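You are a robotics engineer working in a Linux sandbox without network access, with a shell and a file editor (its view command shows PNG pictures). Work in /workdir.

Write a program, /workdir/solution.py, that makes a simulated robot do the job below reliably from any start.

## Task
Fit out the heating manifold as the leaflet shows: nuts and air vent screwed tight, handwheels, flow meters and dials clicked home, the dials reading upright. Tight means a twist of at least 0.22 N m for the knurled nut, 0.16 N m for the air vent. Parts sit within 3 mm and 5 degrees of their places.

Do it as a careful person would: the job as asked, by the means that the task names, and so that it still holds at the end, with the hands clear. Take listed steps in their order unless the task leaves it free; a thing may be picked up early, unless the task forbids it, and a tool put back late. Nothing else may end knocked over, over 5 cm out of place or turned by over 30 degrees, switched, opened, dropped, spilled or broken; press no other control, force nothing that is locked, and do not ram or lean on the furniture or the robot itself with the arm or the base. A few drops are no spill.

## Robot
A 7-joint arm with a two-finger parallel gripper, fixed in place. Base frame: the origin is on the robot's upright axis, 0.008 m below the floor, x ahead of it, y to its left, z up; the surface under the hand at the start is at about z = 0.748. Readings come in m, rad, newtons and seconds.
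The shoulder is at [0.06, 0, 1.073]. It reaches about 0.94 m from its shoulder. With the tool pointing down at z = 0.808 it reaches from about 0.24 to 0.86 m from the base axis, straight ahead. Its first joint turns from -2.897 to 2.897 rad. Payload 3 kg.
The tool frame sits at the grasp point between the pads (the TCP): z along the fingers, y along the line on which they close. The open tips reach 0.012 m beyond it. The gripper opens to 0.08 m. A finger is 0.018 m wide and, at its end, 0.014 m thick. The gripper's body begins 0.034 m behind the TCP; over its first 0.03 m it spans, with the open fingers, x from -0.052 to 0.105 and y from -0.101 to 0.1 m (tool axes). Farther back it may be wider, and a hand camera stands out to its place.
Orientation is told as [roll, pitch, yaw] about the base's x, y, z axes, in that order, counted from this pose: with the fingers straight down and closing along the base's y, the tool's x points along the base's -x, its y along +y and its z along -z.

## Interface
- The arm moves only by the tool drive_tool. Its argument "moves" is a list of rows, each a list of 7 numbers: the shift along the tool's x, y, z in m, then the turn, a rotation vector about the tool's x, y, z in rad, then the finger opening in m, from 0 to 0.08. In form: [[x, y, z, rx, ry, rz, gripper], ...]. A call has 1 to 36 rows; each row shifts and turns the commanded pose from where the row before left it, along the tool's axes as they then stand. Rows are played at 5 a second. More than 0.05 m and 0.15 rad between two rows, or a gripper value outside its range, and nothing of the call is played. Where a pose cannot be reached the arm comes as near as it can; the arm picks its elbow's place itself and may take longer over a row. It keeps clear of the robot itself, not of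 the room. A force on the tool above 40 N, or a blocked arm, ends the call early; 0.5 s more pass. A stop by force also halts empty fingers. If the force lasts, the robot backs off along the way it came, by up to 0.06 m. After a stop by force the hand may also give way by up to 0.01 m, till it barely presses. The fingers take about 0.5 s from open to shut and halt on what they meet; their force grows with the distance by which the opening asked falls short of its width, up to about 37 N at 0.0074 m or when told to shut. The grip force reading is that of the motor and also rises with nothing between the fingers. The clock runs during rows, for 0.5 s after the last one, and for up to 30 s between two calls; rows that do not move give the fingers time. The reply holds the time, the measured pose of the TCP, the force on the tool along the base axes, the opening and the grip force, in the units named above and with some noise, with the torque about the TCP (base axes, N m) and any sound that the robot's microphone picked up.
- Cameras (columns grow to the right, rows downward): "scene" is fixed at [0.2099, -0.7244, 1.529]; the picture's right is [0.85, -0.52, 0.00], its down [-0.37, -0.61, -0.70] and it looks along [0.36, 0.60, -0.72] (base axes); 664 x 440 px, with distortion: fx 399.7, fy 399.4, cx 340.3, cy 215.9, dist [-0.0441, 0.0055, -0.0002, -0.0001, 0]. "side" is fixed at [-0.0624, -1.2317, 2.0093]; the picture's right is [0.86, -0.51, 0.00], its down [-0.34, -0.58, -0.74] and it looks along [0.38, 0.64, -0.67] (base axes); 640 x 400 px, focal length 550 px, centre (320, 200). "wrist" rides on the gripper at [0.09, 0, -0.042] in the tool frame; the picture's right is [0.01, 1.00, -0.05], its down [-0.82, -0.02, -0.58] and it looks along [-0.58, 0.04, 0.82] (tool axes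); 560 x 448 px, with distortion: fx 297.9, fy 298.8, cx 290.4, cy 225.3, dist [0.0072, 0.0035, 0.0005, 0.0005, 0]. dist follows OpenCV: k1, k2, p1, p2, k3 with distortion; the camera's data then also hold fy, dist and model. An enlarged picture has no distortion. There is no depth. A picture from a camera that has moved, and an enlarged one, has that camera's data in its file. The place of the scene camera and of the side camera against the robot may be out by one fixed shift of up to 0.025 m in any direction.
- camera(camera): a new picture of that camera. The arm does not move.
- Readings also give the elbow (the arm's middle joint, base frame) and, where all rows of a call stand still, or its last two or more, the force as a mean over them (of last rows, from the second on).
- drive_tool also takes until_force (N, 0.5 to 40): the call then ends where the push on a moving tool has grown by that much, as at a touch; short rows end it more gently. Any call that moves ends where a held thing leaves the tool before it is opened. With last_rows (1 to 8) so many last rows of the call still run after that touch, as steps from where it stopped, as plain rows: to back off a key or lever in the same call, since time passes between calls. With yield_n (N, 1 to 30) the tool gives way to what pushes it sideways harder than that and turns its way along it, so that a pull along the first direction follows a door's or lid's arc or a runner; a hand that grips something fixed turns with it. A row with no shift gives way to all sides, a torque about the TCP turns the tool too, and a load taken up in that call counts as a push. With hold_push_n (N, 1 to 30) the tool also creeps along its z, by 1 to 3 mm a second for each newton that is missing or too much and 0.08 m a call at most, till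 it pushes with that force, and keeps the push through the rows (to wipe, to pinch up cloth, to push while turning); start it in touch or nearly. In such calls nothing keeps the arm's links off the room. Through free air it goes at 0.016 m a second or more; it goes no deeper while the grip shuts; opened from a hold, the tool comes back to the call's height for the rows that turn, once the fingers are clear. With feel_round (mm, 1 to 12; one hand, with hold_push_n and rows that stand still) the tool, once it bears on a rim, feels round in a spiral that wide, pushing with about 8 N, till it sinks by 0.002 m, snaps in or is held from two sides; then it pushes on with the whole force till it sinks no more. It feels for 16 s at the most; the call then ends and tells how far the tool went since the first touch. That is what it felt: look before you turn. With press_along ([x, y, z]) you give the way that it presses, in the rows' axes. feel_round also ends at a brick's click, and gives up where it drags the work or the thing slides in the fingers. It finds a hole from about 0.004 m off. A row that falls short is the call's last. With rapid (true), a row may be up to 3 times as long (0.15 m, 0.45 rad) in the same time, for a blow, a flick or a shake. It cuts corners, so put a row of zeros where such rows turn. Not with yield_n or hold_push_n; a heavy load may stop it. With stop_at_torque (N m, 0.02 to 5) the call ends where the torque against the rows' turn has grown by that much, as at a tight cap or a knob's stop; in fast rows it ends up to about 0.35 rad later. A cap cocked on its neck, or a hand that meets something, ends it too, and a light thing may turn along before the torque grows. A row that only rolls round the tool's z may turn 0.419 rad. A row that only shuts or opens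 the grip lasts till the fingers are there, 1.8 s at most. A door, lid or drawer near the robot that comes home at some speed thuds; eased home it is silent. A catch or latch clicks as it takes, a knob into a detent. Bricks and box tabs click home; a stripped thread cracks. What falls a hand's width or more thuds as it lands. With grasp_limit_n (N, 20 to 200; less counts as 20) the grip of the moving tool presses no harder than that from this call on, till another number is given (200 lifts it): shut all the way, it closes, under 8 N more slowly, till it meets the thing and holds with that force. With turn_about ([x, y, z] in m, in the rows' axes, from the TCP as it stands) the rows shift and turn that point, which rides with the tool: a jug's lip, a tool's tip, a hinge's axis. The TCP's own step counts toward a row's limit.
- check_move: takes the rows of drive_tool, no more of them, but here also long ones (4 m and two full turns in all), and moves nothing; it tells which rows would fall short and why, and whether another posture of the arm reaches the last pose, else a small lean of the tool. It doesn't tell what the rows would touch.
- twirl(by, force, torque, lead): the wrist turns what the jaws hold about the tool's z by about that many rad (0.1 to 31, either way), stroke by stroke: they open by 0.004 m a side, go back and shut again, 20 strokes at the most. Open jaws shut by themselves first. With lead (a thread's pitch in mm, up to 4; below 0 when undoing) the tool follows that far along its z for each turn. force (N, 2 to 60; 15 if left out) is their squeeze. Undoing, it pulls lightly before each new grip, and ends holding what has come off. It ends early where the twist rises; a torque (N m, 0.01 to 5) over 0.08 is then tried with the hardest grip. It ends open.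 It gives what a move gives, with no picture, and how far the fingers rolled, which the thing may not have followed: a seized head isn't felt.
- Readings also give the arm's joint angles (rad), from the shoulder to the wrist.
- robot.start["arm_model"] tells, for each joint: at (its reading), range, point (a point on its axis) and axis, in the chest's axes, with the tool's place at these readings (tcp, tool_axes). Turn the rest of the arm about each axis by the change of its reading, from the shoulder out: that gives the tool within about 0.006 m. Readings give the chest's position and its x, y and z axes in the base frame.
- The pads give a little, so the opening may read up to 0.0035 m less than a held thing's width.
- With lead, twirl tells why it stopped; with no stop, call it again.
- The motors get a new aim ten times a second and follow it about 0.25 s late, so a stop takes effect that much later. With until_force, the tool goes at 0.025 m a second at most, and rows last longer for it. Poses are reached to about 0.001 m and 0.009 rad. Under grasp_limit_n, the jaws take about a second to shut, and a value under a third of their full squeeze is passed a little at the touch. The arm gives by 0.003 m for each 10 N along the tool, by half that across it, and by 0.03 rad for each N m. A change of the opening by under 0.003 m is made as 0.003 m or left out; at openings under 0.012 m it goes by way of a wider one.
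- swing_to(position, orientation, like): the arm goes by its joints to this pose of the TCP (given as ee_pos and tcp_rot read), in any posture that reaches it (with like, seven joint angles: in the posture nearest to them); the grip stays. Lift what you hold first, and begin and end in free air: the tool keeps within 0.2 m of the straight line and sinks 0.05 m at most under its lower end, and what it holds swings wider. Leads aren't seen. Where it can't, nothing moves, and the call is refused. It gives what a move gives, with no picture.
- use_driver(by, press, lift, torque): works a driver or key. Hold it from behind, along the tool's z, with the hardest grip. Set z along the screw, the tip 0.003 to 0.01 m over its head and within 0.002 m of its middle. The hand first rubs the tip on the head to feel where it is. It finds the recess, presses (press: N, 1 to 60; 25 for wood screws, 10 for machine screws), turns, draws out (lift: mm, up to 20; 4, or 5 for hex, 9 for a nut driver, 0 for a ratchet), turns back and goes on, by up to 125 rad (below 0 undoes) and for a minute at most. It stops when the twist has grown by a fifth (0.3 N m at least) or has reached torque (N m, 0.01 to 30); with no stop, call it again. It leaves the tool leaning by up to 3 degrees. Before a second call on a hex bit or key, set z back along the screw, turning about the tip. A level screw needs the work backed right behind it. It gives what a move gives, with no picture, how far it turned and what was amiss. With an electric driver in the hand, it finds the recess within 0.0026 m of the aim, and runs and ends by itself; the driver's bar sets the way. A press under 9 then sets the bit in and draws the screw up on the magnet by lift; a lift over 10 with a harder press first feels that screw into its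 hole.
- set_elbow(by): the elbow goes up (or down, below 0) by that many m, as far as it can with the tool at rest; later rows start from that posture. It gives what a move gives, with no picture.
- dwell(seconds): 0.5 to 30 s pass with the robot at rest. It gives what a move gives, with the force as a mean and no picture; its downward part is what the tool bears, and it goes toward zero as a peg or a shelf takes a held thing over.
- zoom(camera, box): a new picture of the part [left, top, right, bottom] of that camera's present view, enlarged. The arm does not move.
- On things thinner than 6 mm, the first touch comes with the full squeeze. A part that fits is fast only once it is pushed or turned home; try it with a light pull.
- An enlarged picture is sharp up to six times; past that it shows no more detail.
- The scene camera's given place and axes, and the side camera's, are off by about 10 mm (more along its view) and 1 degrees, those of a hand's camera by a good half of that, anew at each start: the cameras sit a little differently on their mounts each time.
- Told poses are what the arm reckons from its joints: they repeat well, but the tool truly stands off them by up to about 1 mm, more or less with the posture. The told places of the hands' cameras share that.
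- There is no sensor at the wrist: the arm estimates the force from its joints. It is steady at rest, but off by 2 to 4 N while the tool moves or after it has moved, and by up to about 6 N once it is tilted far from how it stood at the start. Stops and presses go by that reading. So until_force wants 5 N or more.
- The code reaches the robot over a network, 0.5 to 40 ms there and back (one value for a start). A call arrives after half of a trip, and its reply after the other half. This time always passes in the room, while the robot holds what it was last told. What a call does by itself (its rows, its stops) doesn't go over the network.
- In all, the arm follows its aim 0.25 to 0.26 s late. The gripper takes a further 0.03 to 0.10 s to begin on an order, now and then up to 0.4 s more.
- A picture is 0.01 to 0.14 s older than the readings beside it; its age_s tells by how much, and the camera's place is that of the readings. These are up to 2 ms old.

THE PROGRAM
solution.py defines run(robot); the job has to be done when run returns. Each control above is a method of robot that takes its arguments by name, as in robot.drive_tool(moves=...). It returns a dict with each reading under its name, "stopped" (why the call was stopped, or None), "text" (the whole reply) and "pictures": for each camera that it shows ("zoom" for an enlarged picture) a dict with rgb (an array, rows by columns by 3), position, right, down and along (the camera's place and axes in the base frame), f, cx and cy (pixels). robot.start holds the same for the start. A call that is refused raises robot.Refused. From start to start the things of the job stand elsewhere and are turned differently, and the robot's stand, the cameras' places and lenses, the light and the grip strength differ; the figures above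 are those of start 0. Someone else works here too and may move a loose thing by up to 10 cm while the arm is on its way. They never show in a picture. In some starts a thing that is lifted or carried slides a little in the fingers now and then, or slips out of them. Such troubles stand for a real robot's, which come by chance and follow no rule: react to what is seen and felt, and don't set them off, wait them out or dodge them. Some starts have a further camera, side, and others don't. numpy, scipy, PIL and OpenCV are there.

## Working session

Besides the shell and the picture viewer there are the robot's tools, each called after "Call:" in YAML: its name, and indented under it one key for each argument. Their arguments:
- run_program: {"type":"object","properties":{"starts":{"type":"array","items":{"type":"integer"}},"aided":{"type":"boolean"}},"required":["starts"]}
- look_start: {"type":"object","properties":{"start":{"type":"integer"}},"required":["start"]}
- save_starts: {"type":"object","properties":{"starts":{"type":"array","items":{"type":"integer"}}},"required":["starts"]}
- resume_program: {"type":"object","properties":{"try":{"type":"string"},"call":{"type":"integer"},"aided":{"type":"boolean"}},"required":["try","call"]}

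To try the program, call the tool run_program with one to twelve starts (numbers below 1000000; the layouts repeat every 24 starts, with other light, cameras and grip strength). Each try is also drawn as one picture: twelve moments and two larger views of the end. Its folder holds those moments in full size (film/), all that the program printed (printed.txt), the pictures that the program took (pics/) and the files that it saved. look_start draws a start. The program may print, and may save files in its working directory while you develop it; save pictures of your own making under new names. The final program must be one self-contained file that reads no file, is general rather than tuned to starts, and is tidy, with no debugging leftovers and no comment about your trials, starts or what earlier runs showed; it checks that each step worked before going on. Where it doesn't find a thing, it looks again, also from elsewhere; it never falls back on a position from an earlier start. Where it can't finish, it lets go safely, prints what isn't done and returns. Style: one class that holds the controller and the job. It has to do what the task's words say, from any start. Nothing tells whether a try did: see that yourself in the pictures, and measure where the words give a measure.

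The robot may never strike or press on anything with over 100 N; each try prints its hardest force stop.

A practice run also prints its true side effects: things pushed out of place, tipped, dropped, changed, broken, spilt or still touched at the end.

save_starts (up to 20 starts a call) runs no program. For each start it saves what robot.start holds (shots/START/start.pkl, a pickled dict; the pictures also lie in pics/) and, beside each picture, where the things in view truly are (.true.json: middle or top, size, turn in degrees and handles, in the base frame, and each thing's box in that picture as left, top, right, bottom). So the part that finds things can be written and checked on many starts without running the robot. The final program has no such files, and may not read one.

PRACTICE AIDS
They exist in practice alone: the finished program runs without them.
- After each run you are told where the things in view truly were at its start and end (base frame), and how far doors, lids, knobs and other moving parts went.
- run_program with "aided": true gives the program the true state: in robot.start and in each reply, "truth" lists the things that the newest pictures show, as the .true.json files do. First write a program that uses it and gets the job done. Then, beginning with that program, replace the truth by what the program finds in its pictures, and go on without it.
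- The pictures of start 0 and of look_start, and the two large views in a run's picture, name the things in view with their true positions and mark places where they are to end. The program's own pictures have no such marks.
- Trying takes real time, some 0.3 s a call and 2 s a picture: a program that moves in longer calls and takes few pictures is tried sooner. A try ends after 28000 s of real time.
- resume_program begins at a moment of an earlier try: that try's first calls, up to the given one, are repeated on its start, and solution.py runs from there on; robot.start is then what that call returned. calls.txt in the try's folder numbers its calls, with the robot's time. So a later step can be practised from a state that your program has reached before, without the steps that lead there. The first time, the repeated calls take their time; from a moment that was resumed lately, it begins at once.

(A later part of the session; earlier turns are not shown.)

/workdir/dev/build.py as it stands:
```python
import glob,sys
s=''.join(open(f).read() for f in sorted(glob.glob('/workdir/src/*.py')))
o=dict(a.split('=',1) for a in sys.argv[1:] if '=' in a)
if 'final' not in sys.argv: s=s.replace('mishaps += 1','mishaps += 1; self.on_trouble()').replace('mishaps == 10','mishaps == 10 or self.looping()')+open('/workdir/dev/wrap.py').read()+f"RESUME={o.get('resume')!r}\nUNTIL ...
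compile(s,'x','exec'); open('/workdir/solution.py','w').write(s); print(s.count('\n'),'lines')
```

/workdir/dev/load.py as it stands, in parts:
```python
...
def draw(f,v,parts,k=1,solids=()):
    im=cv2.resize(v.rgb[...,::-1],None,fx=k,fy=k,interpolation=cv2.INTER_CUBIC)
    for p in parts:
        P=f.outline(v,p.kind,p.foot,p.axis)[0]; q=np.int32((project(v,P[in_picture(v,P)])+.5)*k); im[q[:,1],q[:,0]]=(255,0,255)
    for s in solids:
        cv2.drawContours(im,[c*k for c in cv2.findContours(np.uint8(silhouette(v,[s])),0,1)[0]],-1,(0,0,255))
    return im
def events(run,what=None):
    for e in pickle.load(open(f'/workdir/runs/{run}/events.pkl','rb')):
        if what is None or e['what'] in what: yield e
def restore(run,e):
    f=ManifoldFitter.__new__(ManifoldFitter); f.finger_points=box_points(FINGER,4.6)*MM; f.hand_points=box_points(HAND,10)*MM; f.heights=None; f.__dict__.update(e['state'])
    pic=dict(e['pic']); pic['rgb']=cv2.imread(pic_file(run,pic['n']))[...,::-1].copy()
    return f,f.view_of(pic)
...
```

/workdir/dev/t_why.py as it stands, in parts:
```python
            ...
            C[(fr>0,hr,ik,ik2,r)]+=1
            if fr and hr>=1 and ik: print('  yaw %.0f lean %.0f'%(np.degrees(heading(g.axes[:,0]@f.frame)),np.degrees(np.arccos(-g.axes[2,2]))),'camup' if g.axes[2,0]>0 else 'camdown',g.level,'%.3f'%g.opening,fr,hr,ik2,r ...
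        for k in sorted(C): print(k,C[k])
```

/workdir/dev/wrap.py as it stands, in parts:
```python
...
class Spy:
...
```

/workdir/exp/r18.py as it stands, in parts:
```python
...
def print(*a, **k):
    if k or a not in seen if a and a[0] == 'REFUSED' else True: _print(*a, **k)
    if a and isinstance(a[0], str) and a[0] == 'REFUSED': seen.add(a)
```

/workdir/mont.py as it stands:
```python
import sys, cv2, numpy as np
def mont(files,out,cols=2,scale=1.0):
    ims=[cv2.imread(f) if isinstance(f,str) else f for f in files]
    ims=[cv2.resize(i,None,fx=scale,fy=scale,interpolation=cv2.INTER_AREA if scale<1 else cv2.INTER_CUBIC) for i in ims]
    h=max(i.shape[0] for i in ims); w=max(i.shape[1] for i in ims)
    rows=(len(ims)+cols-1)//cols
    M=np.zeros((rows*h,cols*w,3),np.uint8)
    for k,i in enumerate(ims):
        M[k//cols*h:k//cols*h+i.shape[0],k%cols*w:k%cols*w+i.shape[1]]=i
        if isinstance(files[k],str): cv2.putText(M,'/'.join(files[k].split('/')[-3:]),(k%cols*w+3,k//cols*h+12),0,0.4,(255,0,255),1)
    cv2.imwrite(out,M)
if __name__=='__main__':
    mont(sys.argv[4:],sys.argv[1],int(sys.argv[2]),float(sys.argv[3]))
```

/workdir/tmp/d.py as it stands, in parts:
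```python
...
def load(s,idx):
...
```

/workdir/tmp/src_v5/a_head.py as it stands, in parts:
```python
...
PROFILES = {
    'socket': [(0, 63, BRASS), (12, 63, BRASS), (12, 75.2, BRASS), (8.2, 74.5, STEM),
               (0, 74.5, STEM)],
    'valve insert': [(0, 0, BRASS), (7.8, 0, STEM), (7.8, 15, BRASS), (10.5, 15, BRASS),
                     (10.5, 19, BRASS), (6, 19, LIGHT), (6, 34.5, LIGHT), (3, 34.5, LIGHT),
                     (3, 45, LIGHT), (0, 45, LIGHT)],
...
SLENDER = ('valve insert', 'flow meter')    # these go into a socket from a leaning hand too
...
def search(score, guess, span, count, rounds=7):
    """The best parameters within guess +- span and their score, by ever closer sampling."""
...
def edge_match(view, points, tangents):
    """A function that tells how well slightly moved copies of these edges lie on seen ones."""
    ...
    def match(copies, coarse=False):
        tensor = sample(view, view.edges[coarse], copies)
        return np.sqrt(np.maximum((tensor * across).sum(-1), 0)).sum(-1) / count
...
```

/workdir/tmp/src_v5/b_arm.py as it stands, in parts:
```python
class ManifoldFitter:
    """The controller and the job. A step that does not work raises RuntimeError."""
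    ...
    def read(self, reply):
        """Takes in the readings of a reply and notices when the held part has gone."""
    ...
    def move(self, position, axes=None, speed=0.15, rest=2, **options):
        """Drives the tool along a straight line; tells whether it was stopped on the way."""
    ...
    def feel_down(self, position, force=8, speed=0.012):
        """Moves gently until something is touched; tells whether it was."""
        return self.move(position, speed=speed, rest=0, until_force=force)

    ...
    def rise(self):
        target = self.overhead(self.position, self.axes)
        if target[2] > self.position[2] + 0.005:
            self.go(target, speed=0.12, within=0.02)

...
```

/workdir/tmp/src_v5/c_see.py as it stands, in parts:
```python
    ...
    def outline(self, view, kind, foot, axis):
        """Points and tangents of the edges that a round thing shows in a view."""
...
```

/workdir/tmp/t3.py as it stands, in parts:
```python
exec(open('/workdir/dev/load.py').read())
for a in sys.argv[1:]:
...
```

View /workdir/tmp/a.png

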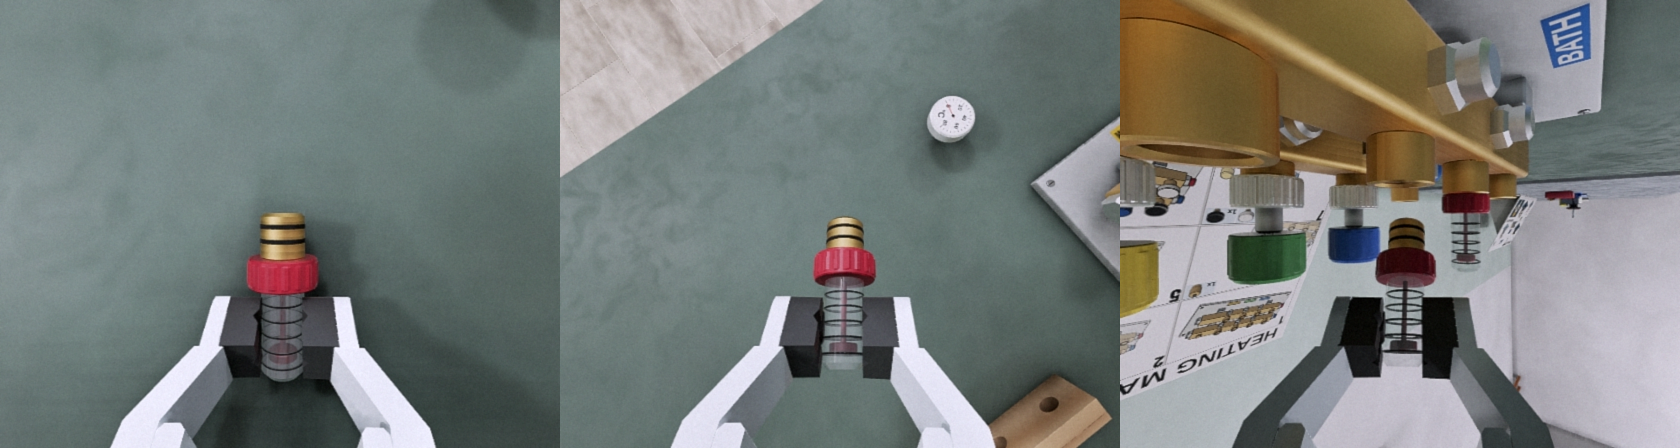

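```bash
cd /workdir && ls -d runs/018* runs/022* | tr '\n' ' '; cat > dev/t_hand.py <<'EOF'
exec(open('/workdir/dev/load.py').read())
L=[]
def slide(f,v,foot,axis,kind,span=.015):
    points,tangents=f.outline(v,kind,foot,axis); match=edge_match(v,points,tangents)
    sc=lambda s,c=False: match(points+(s@f.axes.T)[:,None],c)
    s,e=search(sc,np.zeros(3),[span,.001,span],3000)
    return s,e
for run in sys.argv[1:]:
    for e in events(run,['carry']):
        g=e['state']['held']
        if g.kind not in SLENDER or not g.tilt: continue
        f,v=restore(run,e); foot=f.position+f.axes@g.foot; axis=f.axes@g.axis
        if axis[2]<.9: continue
        mid=foot+axis*PROFILES[g.kind][-1][1]/2*f.scale
        T=[np.array(t['centre']) for t in e['truth'] if t['name']==g.kind]; d=min((c-mid for c in T),key=np.linalg.norm)@f.axes
        s,sc=slide(f,v,foot,axis,g.kind); s0,sc0=slide(f,v,foot,axis,g.kind,.002)
        down=-g.axes[2]; out=[]
        for k in (.005,.010):
            s1,sc1=slide(f,v,foot-f.axes@down*k,axis,g.kind); s2,sc2=slide(f,v,foot-f.axes@down*k,axis,g.kind,.002); out+=[(s1-down*k)[::2]*1000,'%.2f %.2f'%(sc1,sc2)]
        np.set_printoptions(precision=1)
        print(run[-2:],g.kind[0],'lean %.0f'%np.degrees(np.arctan2(g.axis[0],-g.axis[2])),'true',d[::2]*1000,'fit',s[::2]*1000,'%.2f %.2f'%(sc,sc0),'|',*out,flush=True)
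        im=draw(f,v,[Record(kind=g.kind,foot=foot+f.axes@s,axis=axis)],1); L.append(im[130:448,190:370])
mont(L[:20],'tmp/a.png',10,1)
EOF
timeout 570 python dev/t_hand.py $(cd runs; ls -d 018* 022*)
```

```text
runs/018_start1 runs/018_start10 runs/018_start11 runs/018_start2 runs/018_start3 runs/018_start6 runs/018_start7 runs/018_start8 runs/022_start24 runs/022_start26 runs/022_start27 runs/022_start28 runs/022_start29 runs/022_start30 runs/022_start31 runs/022_start32 runs/022_start33 runs/022_start34 runs/022_start35 runs/022_start49 t1 f lean 79 true [0.6 3.2] fit [-6.8  5.9] 0.81 0.67 | [-6.7  5.9] 0.82 0.63 [-8.4  6.8] 0.80 0.68
t1 f lean 69 true [ 0.9 -1.1] fit [-6.9  4.5] 1.00 0.89 | [-6.8  4.4] 1.00 0.66 [-7.2  4.7] 0.98 0.55
t1 f lean -64 true [-0.9 -1.7] fit [-5.6  4.9] 0.98 0.90 | [-5.7  4.9] 0.98 0.74 [-5.7  4.9] 0.98 0.65
10 f lean -49 true [-1.2 -0.5] fit [-5.3  5.2] 0.92 0.90 | [-5.4  5.2] 0.92 0.89 [-5.3  5.2] 0.92 0.56
10 f lean -54 true [-2.5 -0.1] fit [-5.6  4.8] 0.98 0.91 | [-5.5  4.8] 0.95 0.78 [-5.5  4.8] 0.95 0.59
10 f lean 69 true [1.3 1.1] fit [-6.7  4.4] 1.00 0.95 | [-6.8  4.5] 1.00 0.67 [-6.9  4.5] 1.00 0.55
11 f lean 79 true [ 1. -0.] fit [0.1 0.1] 0.88 0.88 | [-0.2  0.2] 0.88 0.73 [-0.2  0.2] 0.90 0.72
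11 f lean 74 true [1.5 1.1] fit [0.3 0.5] 0.88 0.88 | [-0.1  0.8] 0.89 0.68 [-0.7  1.2] 0.80 0.60
11 f lean -79 true [-1.4  1.6] fit [-4.5  4.5] 0.95 0.91 | [-4.6  4.7] 0.96 0.80 [-4.5  4.6] 0.96 0.63
t2 f lean 74 true [2.  0.8] fit [-6.5  3.8] 1.03 0.95 | [-5.5  3.1] 1.04 0.79 [-6.   5.3] 1.04 0.58
t2 f lean -54 true [-1.7 -0. ] fit [-4.1  4.3] 0.88 0.85 | [-3.7  3.9] 0.90 0.78 [-3.8  4. ] 0.90 0.62
t2 f lean -49 true [-2.2 -0.3] fit [-4.4  3.5] 0.89 0.89 | [-4.6  3.7] 0.89 0.76 [-2.  2.] 0.91 0.60
t3 f lean -49 true [-3.4  0.7] fit [-5.5  6.3] 0.90 0.80 | [-5.5  6.4] 0.90 0.73 [-5.9  6.5] 0.90 0.65
t3 f lean -64 true [-3.4  0.1] fit [-1.5  1.4] 1.00 1.00 | [-1.6  1.4] 1.00 0.80 [-2.4  1.9] 1.00 0.61
t3 f lean -69 true [-3.4  1.8] fit [-3.4  4. ] 0.94 0.88 | [-3.3  4. ] 0.94 0.66 [-3.4  4.1] 0.94 0.58
t6 f lean -49 true [-1.4 -0.6] fit [-4.9  4.3] 1.02 0.97 | [-5.   4.5] 1.02 0.85 [-4.8  4.3] 1.02 0.70
t6 f lean -59 true [-1.8 -0.1] fit [-5.2  5.6] 0.98 0.88 | [-5.2  5.6] 0.98 0.71 [-5.2  5.6] 0.98 0.56
t6 f lean 79 true [ 1.5 -0.1] fit [0.9 0.7] 0.93 0.93 | [1.  0.6] 0.94 0.71 [1.  0.5] 1.00 0.59
t7 f lean 79 true [2.3 2. ] fit [-3.3  3.8] 0.89 0.84 | [-3.5  3.9] 0.90 0.66 [-3.6  3.9] 0.86 0.68
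t7 f lean 79 true [0.7 0.2] fit [-6.4  4.3] 0.96 0.97 | [0.4 1. ] 0.97 0.59 [0.2 1.2] 0.96 0.39
t7 f lean 69 true [2.5 2. ] fit [-20.6  11.8] 0.79 0.73 | [-19.9  11.3] 0.81 0.73 [-1.7  2.3] 0.78 0.50
t8 f lean 79 true [ 0.7 -0. ] fit [-7.6  4.4] 0.94 0.92 | [-7.7  4.5] 0.96 0.74 [-7.8  4.5] 0.96 0.75
t8 f lean -59 true [-1.2  0.2] fit [-5.2  5.3] 0.99 0.98 | [-5.2  5.4] 0.99 0.83 [-5.2  5.4] 0.99 0.60
t8 f lean -69 true [-2.1  0.4] fit [-4.6  5.4] 1.00 0.91 | [-4.5  5.3] 1.00 0.75 [-4.5  5.4] 1.00 0.63
26 f lean 69 true [3.5 1.2] fit [0.5 0.6] 1.14 1.14 | [0.4 0.7] 1.14 0.70 [-3.   3.2] 1.17 0.38
26 f lean -54 true [-0.3  0.6] fit [-2.9  4.8] 0.92 0.89 | [-2.9  4.7] 0.93 0.75 [-2.8  4.7] 0.93 0.61
26 f lean -64 true [-1.8  0. ] fit [-0.7  0.9] 0.92 0.92 | [-0.7  0.9] 0.93 0.76 [-0.6  0.9] 0.94 0.55
27 f lean -49 true [-1.9 -1.4] fit [-2.5  1.6] 0.90 0.90 | [-1.8  1. ] 0.90 0.88 [-1.9  1.1] 0.90 0.58
27 f lean -49 true [-1.6 -0.3] fit [-4.8  3.8] 0.89 0.88 | [-4.7  3.7] 0.88 0.85 [-4.7  3.8] 0.88 0.65
27 f lean -59 true [-1.5  1.6] fit [-2.8  5.1] 0.89 0.87 | [-0.7  3.8] 0.89 0.68 [-0.7  3.8] 0.90 0.55
28 f lean 79 true [0.5 1.3] fit [-7.9  4.4] 0.93 0.85 | [-8.1  4.4] 0.94 0.65 [-7.9  4.4] 0.93 0.67
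28 f lean -59 true [-0.7 -0.3] fit [-5.9  4.6] 0.94 0.91 | [-5.9  4.6] 0.94 0.76 [-5.9  4.6] 0.94 0.51
28 f lean -49 true [-1.3 -0.8] fit [-7.1  5.3] 1.02 0.93 | [-7.1  5.3] 1.01 0.91 [-6.9  5.2] 1.01 0.68
29 f lean 74 true [ 1.4 -0.3] fit [0.2 0.5] 0.91 0.91 | [-6.3  3.5] 0.92 0.74 [-6.4  3.6] 0.94 0.74
29 f lean 79 true [0.7 0.9] fit [-7.8  5. ] 0.92 0.90 | [-7.8  5. ] 0.93 0.77 [-8.1  5.2] 0.95 0.74
29 f lean -49 true [-1.   0.9] fit [-5.9  7.1] 0.98 0.89 | [-5.9  7.1] 0.98 0.86 [-5.9  7.1] 0.98 0.61
30 f lean -49 true [-1.6 -0.8] fit [-1.2  0.5] 1.01 1.01 | [-1.3  0.6] 1.01 0.83 [-1.3  0.5] 1.01 0.72
30 f lean -59 true [-1.7 -0.4] fit [-5.4  4.9] 0.92 0.89 | [-5.4  4.9] 0.92 0.71 [-5.4  4.9] 0.91 0.57
30 f lean 79 true [1.1 0.3] fit [0.1 0.9] 0.95 0.96 | [0.4 0.7] 0.93 0.63 [0.7 0.4] 1.01 0.58
31 f lean 79 true [0.8 0.6] fit [-7.6  3.7] 0.91 0.88 | [-7.7  3.8] 0.94 0.74 [-7.8  3.9] 0.94 0.75
31 f lean -59 true [-1.9  0.4] fit [-4.9  4.9] 1.02 0.94 | [-4.9  5. ] 1.02 0.79 [-4.9  4.9] 1.02 0.59
31 f lean -49 true [-2.6  0.5] fit [-6.3  5.7] 1.02 0.88 | [-6.3  5.7] 1.02 0.81 [-6.4  5.7] 1.02 0.63
32 f lean 79 true [ 1.8 -0.6] fit [-7.4  4.5] 0.86 0.83 | [-6.7  3.9] 0.86 0.72 [-3.6 -1.1] 0.88 0.67
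32 f lean -54 true [-2.3  0.1] fit [-3.8  4.3] 1.01 0.97 | [-3.8  4.4] 1.01 0.73 [-3.8  4.4] 1.01 0.58
32 f lean -69 true [-1.8 -0.2] fit [-4.9  5.4] 0.97 0.89 | [-4.9  5.4] 0.97 0.70 [-5.   5.5] 0.97 0.56
33 f lean 69 true [1.5 0.1] fit [-1.6  0.8] 0.98 0.98 | [-10.8   4.8] 0.88 0.65 [-9.2  6.5] 0.81 0.48
33 f lean -49 true [-2.6 -0.8] fit [-3.3  2. ] 0.99 0.99 | [-3.2  2. ] 1.00 0.81 [-3.3  2.1] 1.00 0.81
33 f lean -59 true [-1.9 -0.4] fit [-3.2  2.1] 0.94 0.94 | [-3.2  2. ] 0.94 0.83 [-3.   1.9] 0.95 0.57
34 f lean -49 true [-2.7 -0.6] fit [-6.2  6.8] 0.99 0.92 | [-6.2  6.8] 0.99 0.88 [-6.2  6.8] 1.00 0.57
34 f lean -49 true [-2.3 -1.3] fit [-6.2  6.2] 0.97 0.93 | [-6.2  6.1] 0.97 0.93 [-6.1  6.1] 0.97 0.71
34 f lean -59 true [-2.1 -0.8] fit [-5.1  5. ] 0.96 0.91 | [-5.1  5. ] 0.96 0.77 [-5.1  5. ] 0.96 0.71
49 f lean 79 true [1.5 0.6] fit [-8.6  6.2] 0.85 0.82 | [-8.6  6.2] 0.86 0.65 [-8.3  5.9] 0.85 0.66
49 f lean -59 true [-1.5  0.3] fit [-4.5  5. ] 1.04 0.97 | [-4.6  5.1] 1.04 0.76 [-4.6  5.1] 1.05 0.56
49 f lean -54 true [-1.6  0.1] fit [-5.4  5.3] 1.06 0.96 | [-5.5  5.4] 1.06 0.94 [-5.5  5.4] 1.06 0.63
```

View /workdir/tmp/a.png

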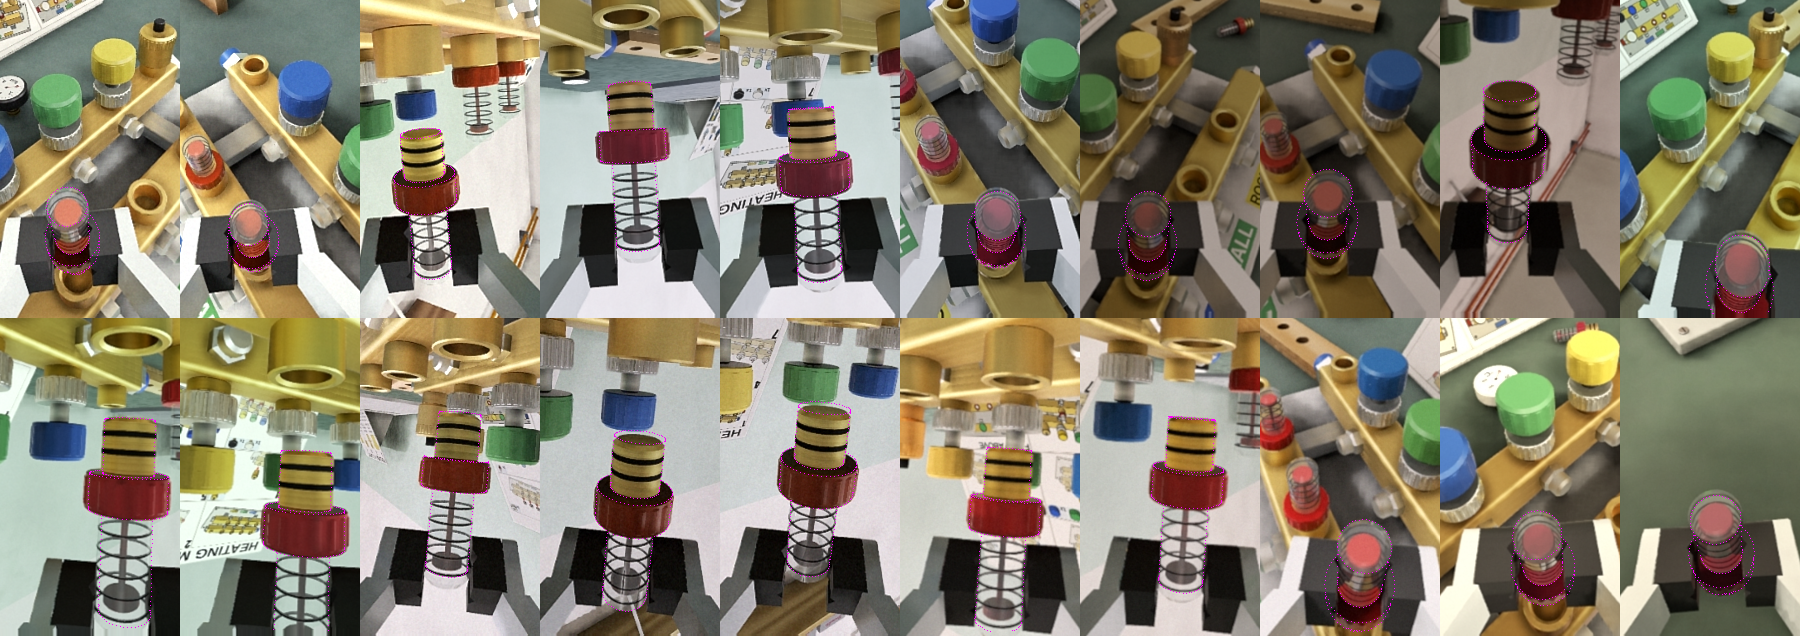

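```bash
cd /workdir && python - <<'EOF'
import glob,re,collections
C=collections.Counter()
for f in sorted(glob.glob('/workdir/runs/0[123]*/trace.txt')):
    run=f.split('/')[-2]
    if run[:3] not in ('018','022','024','027','030'): continue
    for step in open(f).read().split('STEP ')[1:]:
        kind=step.split()[1]
        if kind not in ('flow','blue','green','yellow'): continue
        L=[l for l in step.split('\n') if 'err' not in l[:14]]
        I=[i for i,l in enumerate(L) if re.search(r'\] (28|34) >',l)]
        if not I: continue
        d=np=[float(x) for x in re.search(r'\[(.*?)\]',L[I[0]]).group(1).split()]
        lean=abs(d[0])>1; first='snap' in L[I[0]] or any('snap' in l for l in L[:I[0]])
        C[(kind=='flow',lean,first)]+=1
        if not first and kind=='flow': print(run,lean,[re.sub(' +',' ',l)[:40] for l in (L[I[0]-1],L[I[0]+1])],re.sub(' +',' ',L[I[0]])[:130])
print(C)
EOF
```

```text
030_start83 True [' feels 1 [-56.2 -41.2 59.7]', ' foot [-57. -41.5 58.7] True']  322 1080.6 drive_tool 16 [-17.7 0. 3.4 0. 0. 0. ] 28 > [455.1 452.2 837.6] F [1.4, -2.0, 0.2] Mz 0.41 o 0.0135 30.0 stopped in ro
Counter({(False, False, True): 121, (True, True, True): 121, (True, False, True): 1, (False, False, False): 1, (False, True, True): 1, (True, True, False): 1})
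```

```bash
cd /workdir && grep -c REFUSED runs/030_start83/trace.txt; grep -n "REFUSED\|^      32[12] " runs/030_start83/trace.txt | cut -c1-60; grep " 1080.6 s" runs/030_start83/calls.txt; cat > exp/side.py <<'EOF'
def run(robot):
    f = ManifoldFitter(Spy(robot)); f.jaws = 0
    def show(tag):
        r = robot.camera(camera='wrist')
        m = min((t for t in r['truth'] if t['name'] == 'flow meter'), key=lambda t: np.linalg.norm(t['centre'] - f.position))
        print(tag, f.position * 1000, f.opening, 'meter', np.array(m['centre']) * 1000, 'in hand', (m['centre'] - f.position) @ f.axes * 1000, f.sounds)
    show('start')
    p = f.position + 0.002 * Z
    f.move(p, speed=0.02)
    for side in (1, -1):
        t = f.feel_down(p + side * 0.006 * f.axes[:, 1], force=8); print(side, t, (f.position - p) @ f.axes * 1000)
        f.move(p, speed=0.02)
    show('back')
    f.rise(); show('up')
EOF
python dev/build.py extra=exp/side.py
```

```text
2
115:      REFUSED swing_to it found no way there; nothing mo
116:      REFUSED swing_to it found no way there; nothing mo
506:      321 1078.1 drive_tool 5 [0. 0. 0. 0. 0. 0.] 8 5 [-
508:      322 1080.6 drive_tool 16 [-17.7   0.    3.4   0.  
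320 1080.6 s drive_tool
1526 lines
```

Call:
resume_program:
  try: "033_start15"
  call: 302
  aided: true

```text
start 15: the program ran to its end; ended at 1079 s after 10 calls; force stops 0; side effects: hm meter2 is still touched; picture: runs/037_start15/film.png
truly, at the start (base frame, m): valve insert middle [0.478, 0.158, 0.767], turned 98.0 degrees; valve insert middle [0.813, 0.426, 0.767], turned -27.0 degrees; valve insert middle [0.54, 0.366, 0.767], turned 177.0 degrees; knurled nut middle [0.734, 0.193, 0.752], turned -108.0 degrees; knurled nut middle [0.435, 0.253, 0.752], turned 85.0 degrees; knurled nut middle [0.495, 0.326, 0.752], turned -46.0 degrees; blue handwheel middle [0.505, -0.263, 0.756], turned -59.0 degrees; green handwheel middle [0.646, -0.187, 0.756], turned -41.0 degrees; yellow handwheel middle [0.62, -0.305, 0.756], turned -87.0 degrees; flow meter middle [0.768, -0.163, 0.756], turned 157.0 degrees; flow meter middle [0.74, -0.089, 0.756], turned -123.0 degrees; flow meter middle [0.761, -0.266, 0.756], turned 156.0 degrees; pressure gauge middle [0.754, 0.298, 0.764], turned -155.0 degrees; dial thermometer middle [0.456, -0.198, 0.764], turned -46.0 degrees; air vent middle [0.496, -0.459, 0.76], turned -43.0 degrees; leaflet middle [0.904, 0.01, 0.882], turned -84.0 degrees
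truly, at the end (base frame, m): valve insert middle [0.664, 0.013, 0.822], turned 103.0 degrees; valve insert middle [0.66, 0.068, 0.822], turned 177.0 degrees; knurled nut middle [0.669, -0.042, 0.815], turned 27.0 degrees; knurled nut middle [0.664, 0.013, 0.815], turned 164.0 degrees; knurled nut middle [0.66, 0.068, 0.815], turned 110.0 degrees; blue handwheel middle [0.66, 0.068, 0.844], turned -42.0 degrees; green handwheel middle [0.664, 0.013, 0.844], turned 37.0 degrees; yellow handwheel middle [0.669, -0.042, 0.844], turned -60.0 degrees; flow meter middle [0.586, 0.062, 0.827], turned 91.0 degrees; flow meter middle [0.74, -0.089, 0.756], turned -123.0 degrees; flow meter middle [0.596, 0.019, 0.952], turned -130.0 degrees; pressure gauge middle [0.754, 0.298, 0.764], turned -155.0 degrees; dial thermometer middle [0.456, -0.198, 0.764], turned -46.0 degrees; air vent middle [0.673, -0.099, 0.826], turned 134.0 degrees; leaflet middle [0.904, 0.01, 0.882], turned -84.0 degrees; valve block middle [0.643, 0.333, 0.754], turned -112.0 degrees
start [586.8  -0.5 841.4] 0.0122 meter [596.  19. 831.] in hand [-4.1  0.1 23.6] 
1 False [ 0.1  5.3 -1. ]
-1 False [-0.9 -5.3  0.7]
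back [587.1  -1.1 843.6] 0.0122 meter [596.  19. 833.] in hand [-4.2  0.7 24. ] 
up [587.7  -0.9 962.6] 0.0122 meter [596.  19. 952.] in hand [-4.2  1.1 23.6]
```

```bash
cd /workdir && ls && wc -l src/* && cat exp/side.py && cat dev/build.py
```

```text
cal0.py
dev
exp
lm.py
mont.py
pics
prof.py
runs
shots
solution.py
src
start0
tmp
truth.py
vt.py
  357 src/a_head.py
  136 src/b_arm.py
  443 src/c_see.py
  262 src/d_plan.py
  226 src/e_job.py
 1424 total
def run(robot):
    f = ManifoldFitter(Spy(robot)); f.jaws = 0
    def show(tag):
        r = robot.camera(camera='wrist')
        m = min((t for t in r['truth'] if t['name'] == 'flow meter'), key=lambda t: np.linalg.norm(t['centre'] - f.position))
        print(tag, f.position * 1000, f.opening, 'meter', np.array(m['centre']) * 1000, 'in hand', (m['centre'] - f.position) @ f.axes * 1000, f.sounds)
    show('start')
    p = f.position + 0.002 * Z
    f.move(p, speed=0.02)
    for side in (1, -1):
        t = f.feel_down(p + side * 0.006 * f.axes[:, 1], force=8); print(side, t, (f.position - p) @ f.axes * 1000)
        f.move(p, speed=0.02)
    show('back')
    f.rise(); show('up')
import glob,sys
s=''.join(open(f).read() for f in sorted(glob.glob('/workdir/src/*.py')))
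o=dict(a.split('=',1) for a in sys.argv[1:] if '=' in a)
if 'final' not in sys.argv: s=s.replace('mishaps += 1','mishaps += 1; self.on_trouble()').replace('mishaps == 10','mishaps == 10 or self.looping()')+open('/workdir/dev/wrap.py').read()+f"RESUME={o.get('resume')!r}\nUNTIL={o.get('until',99)}\n"+(open(o['extra']).read() if 'extra' in o else '')
compile(s,'x','exec'); open('/workdir/solution.py','w').write(s); print(s.count('\n'),'lines')
```

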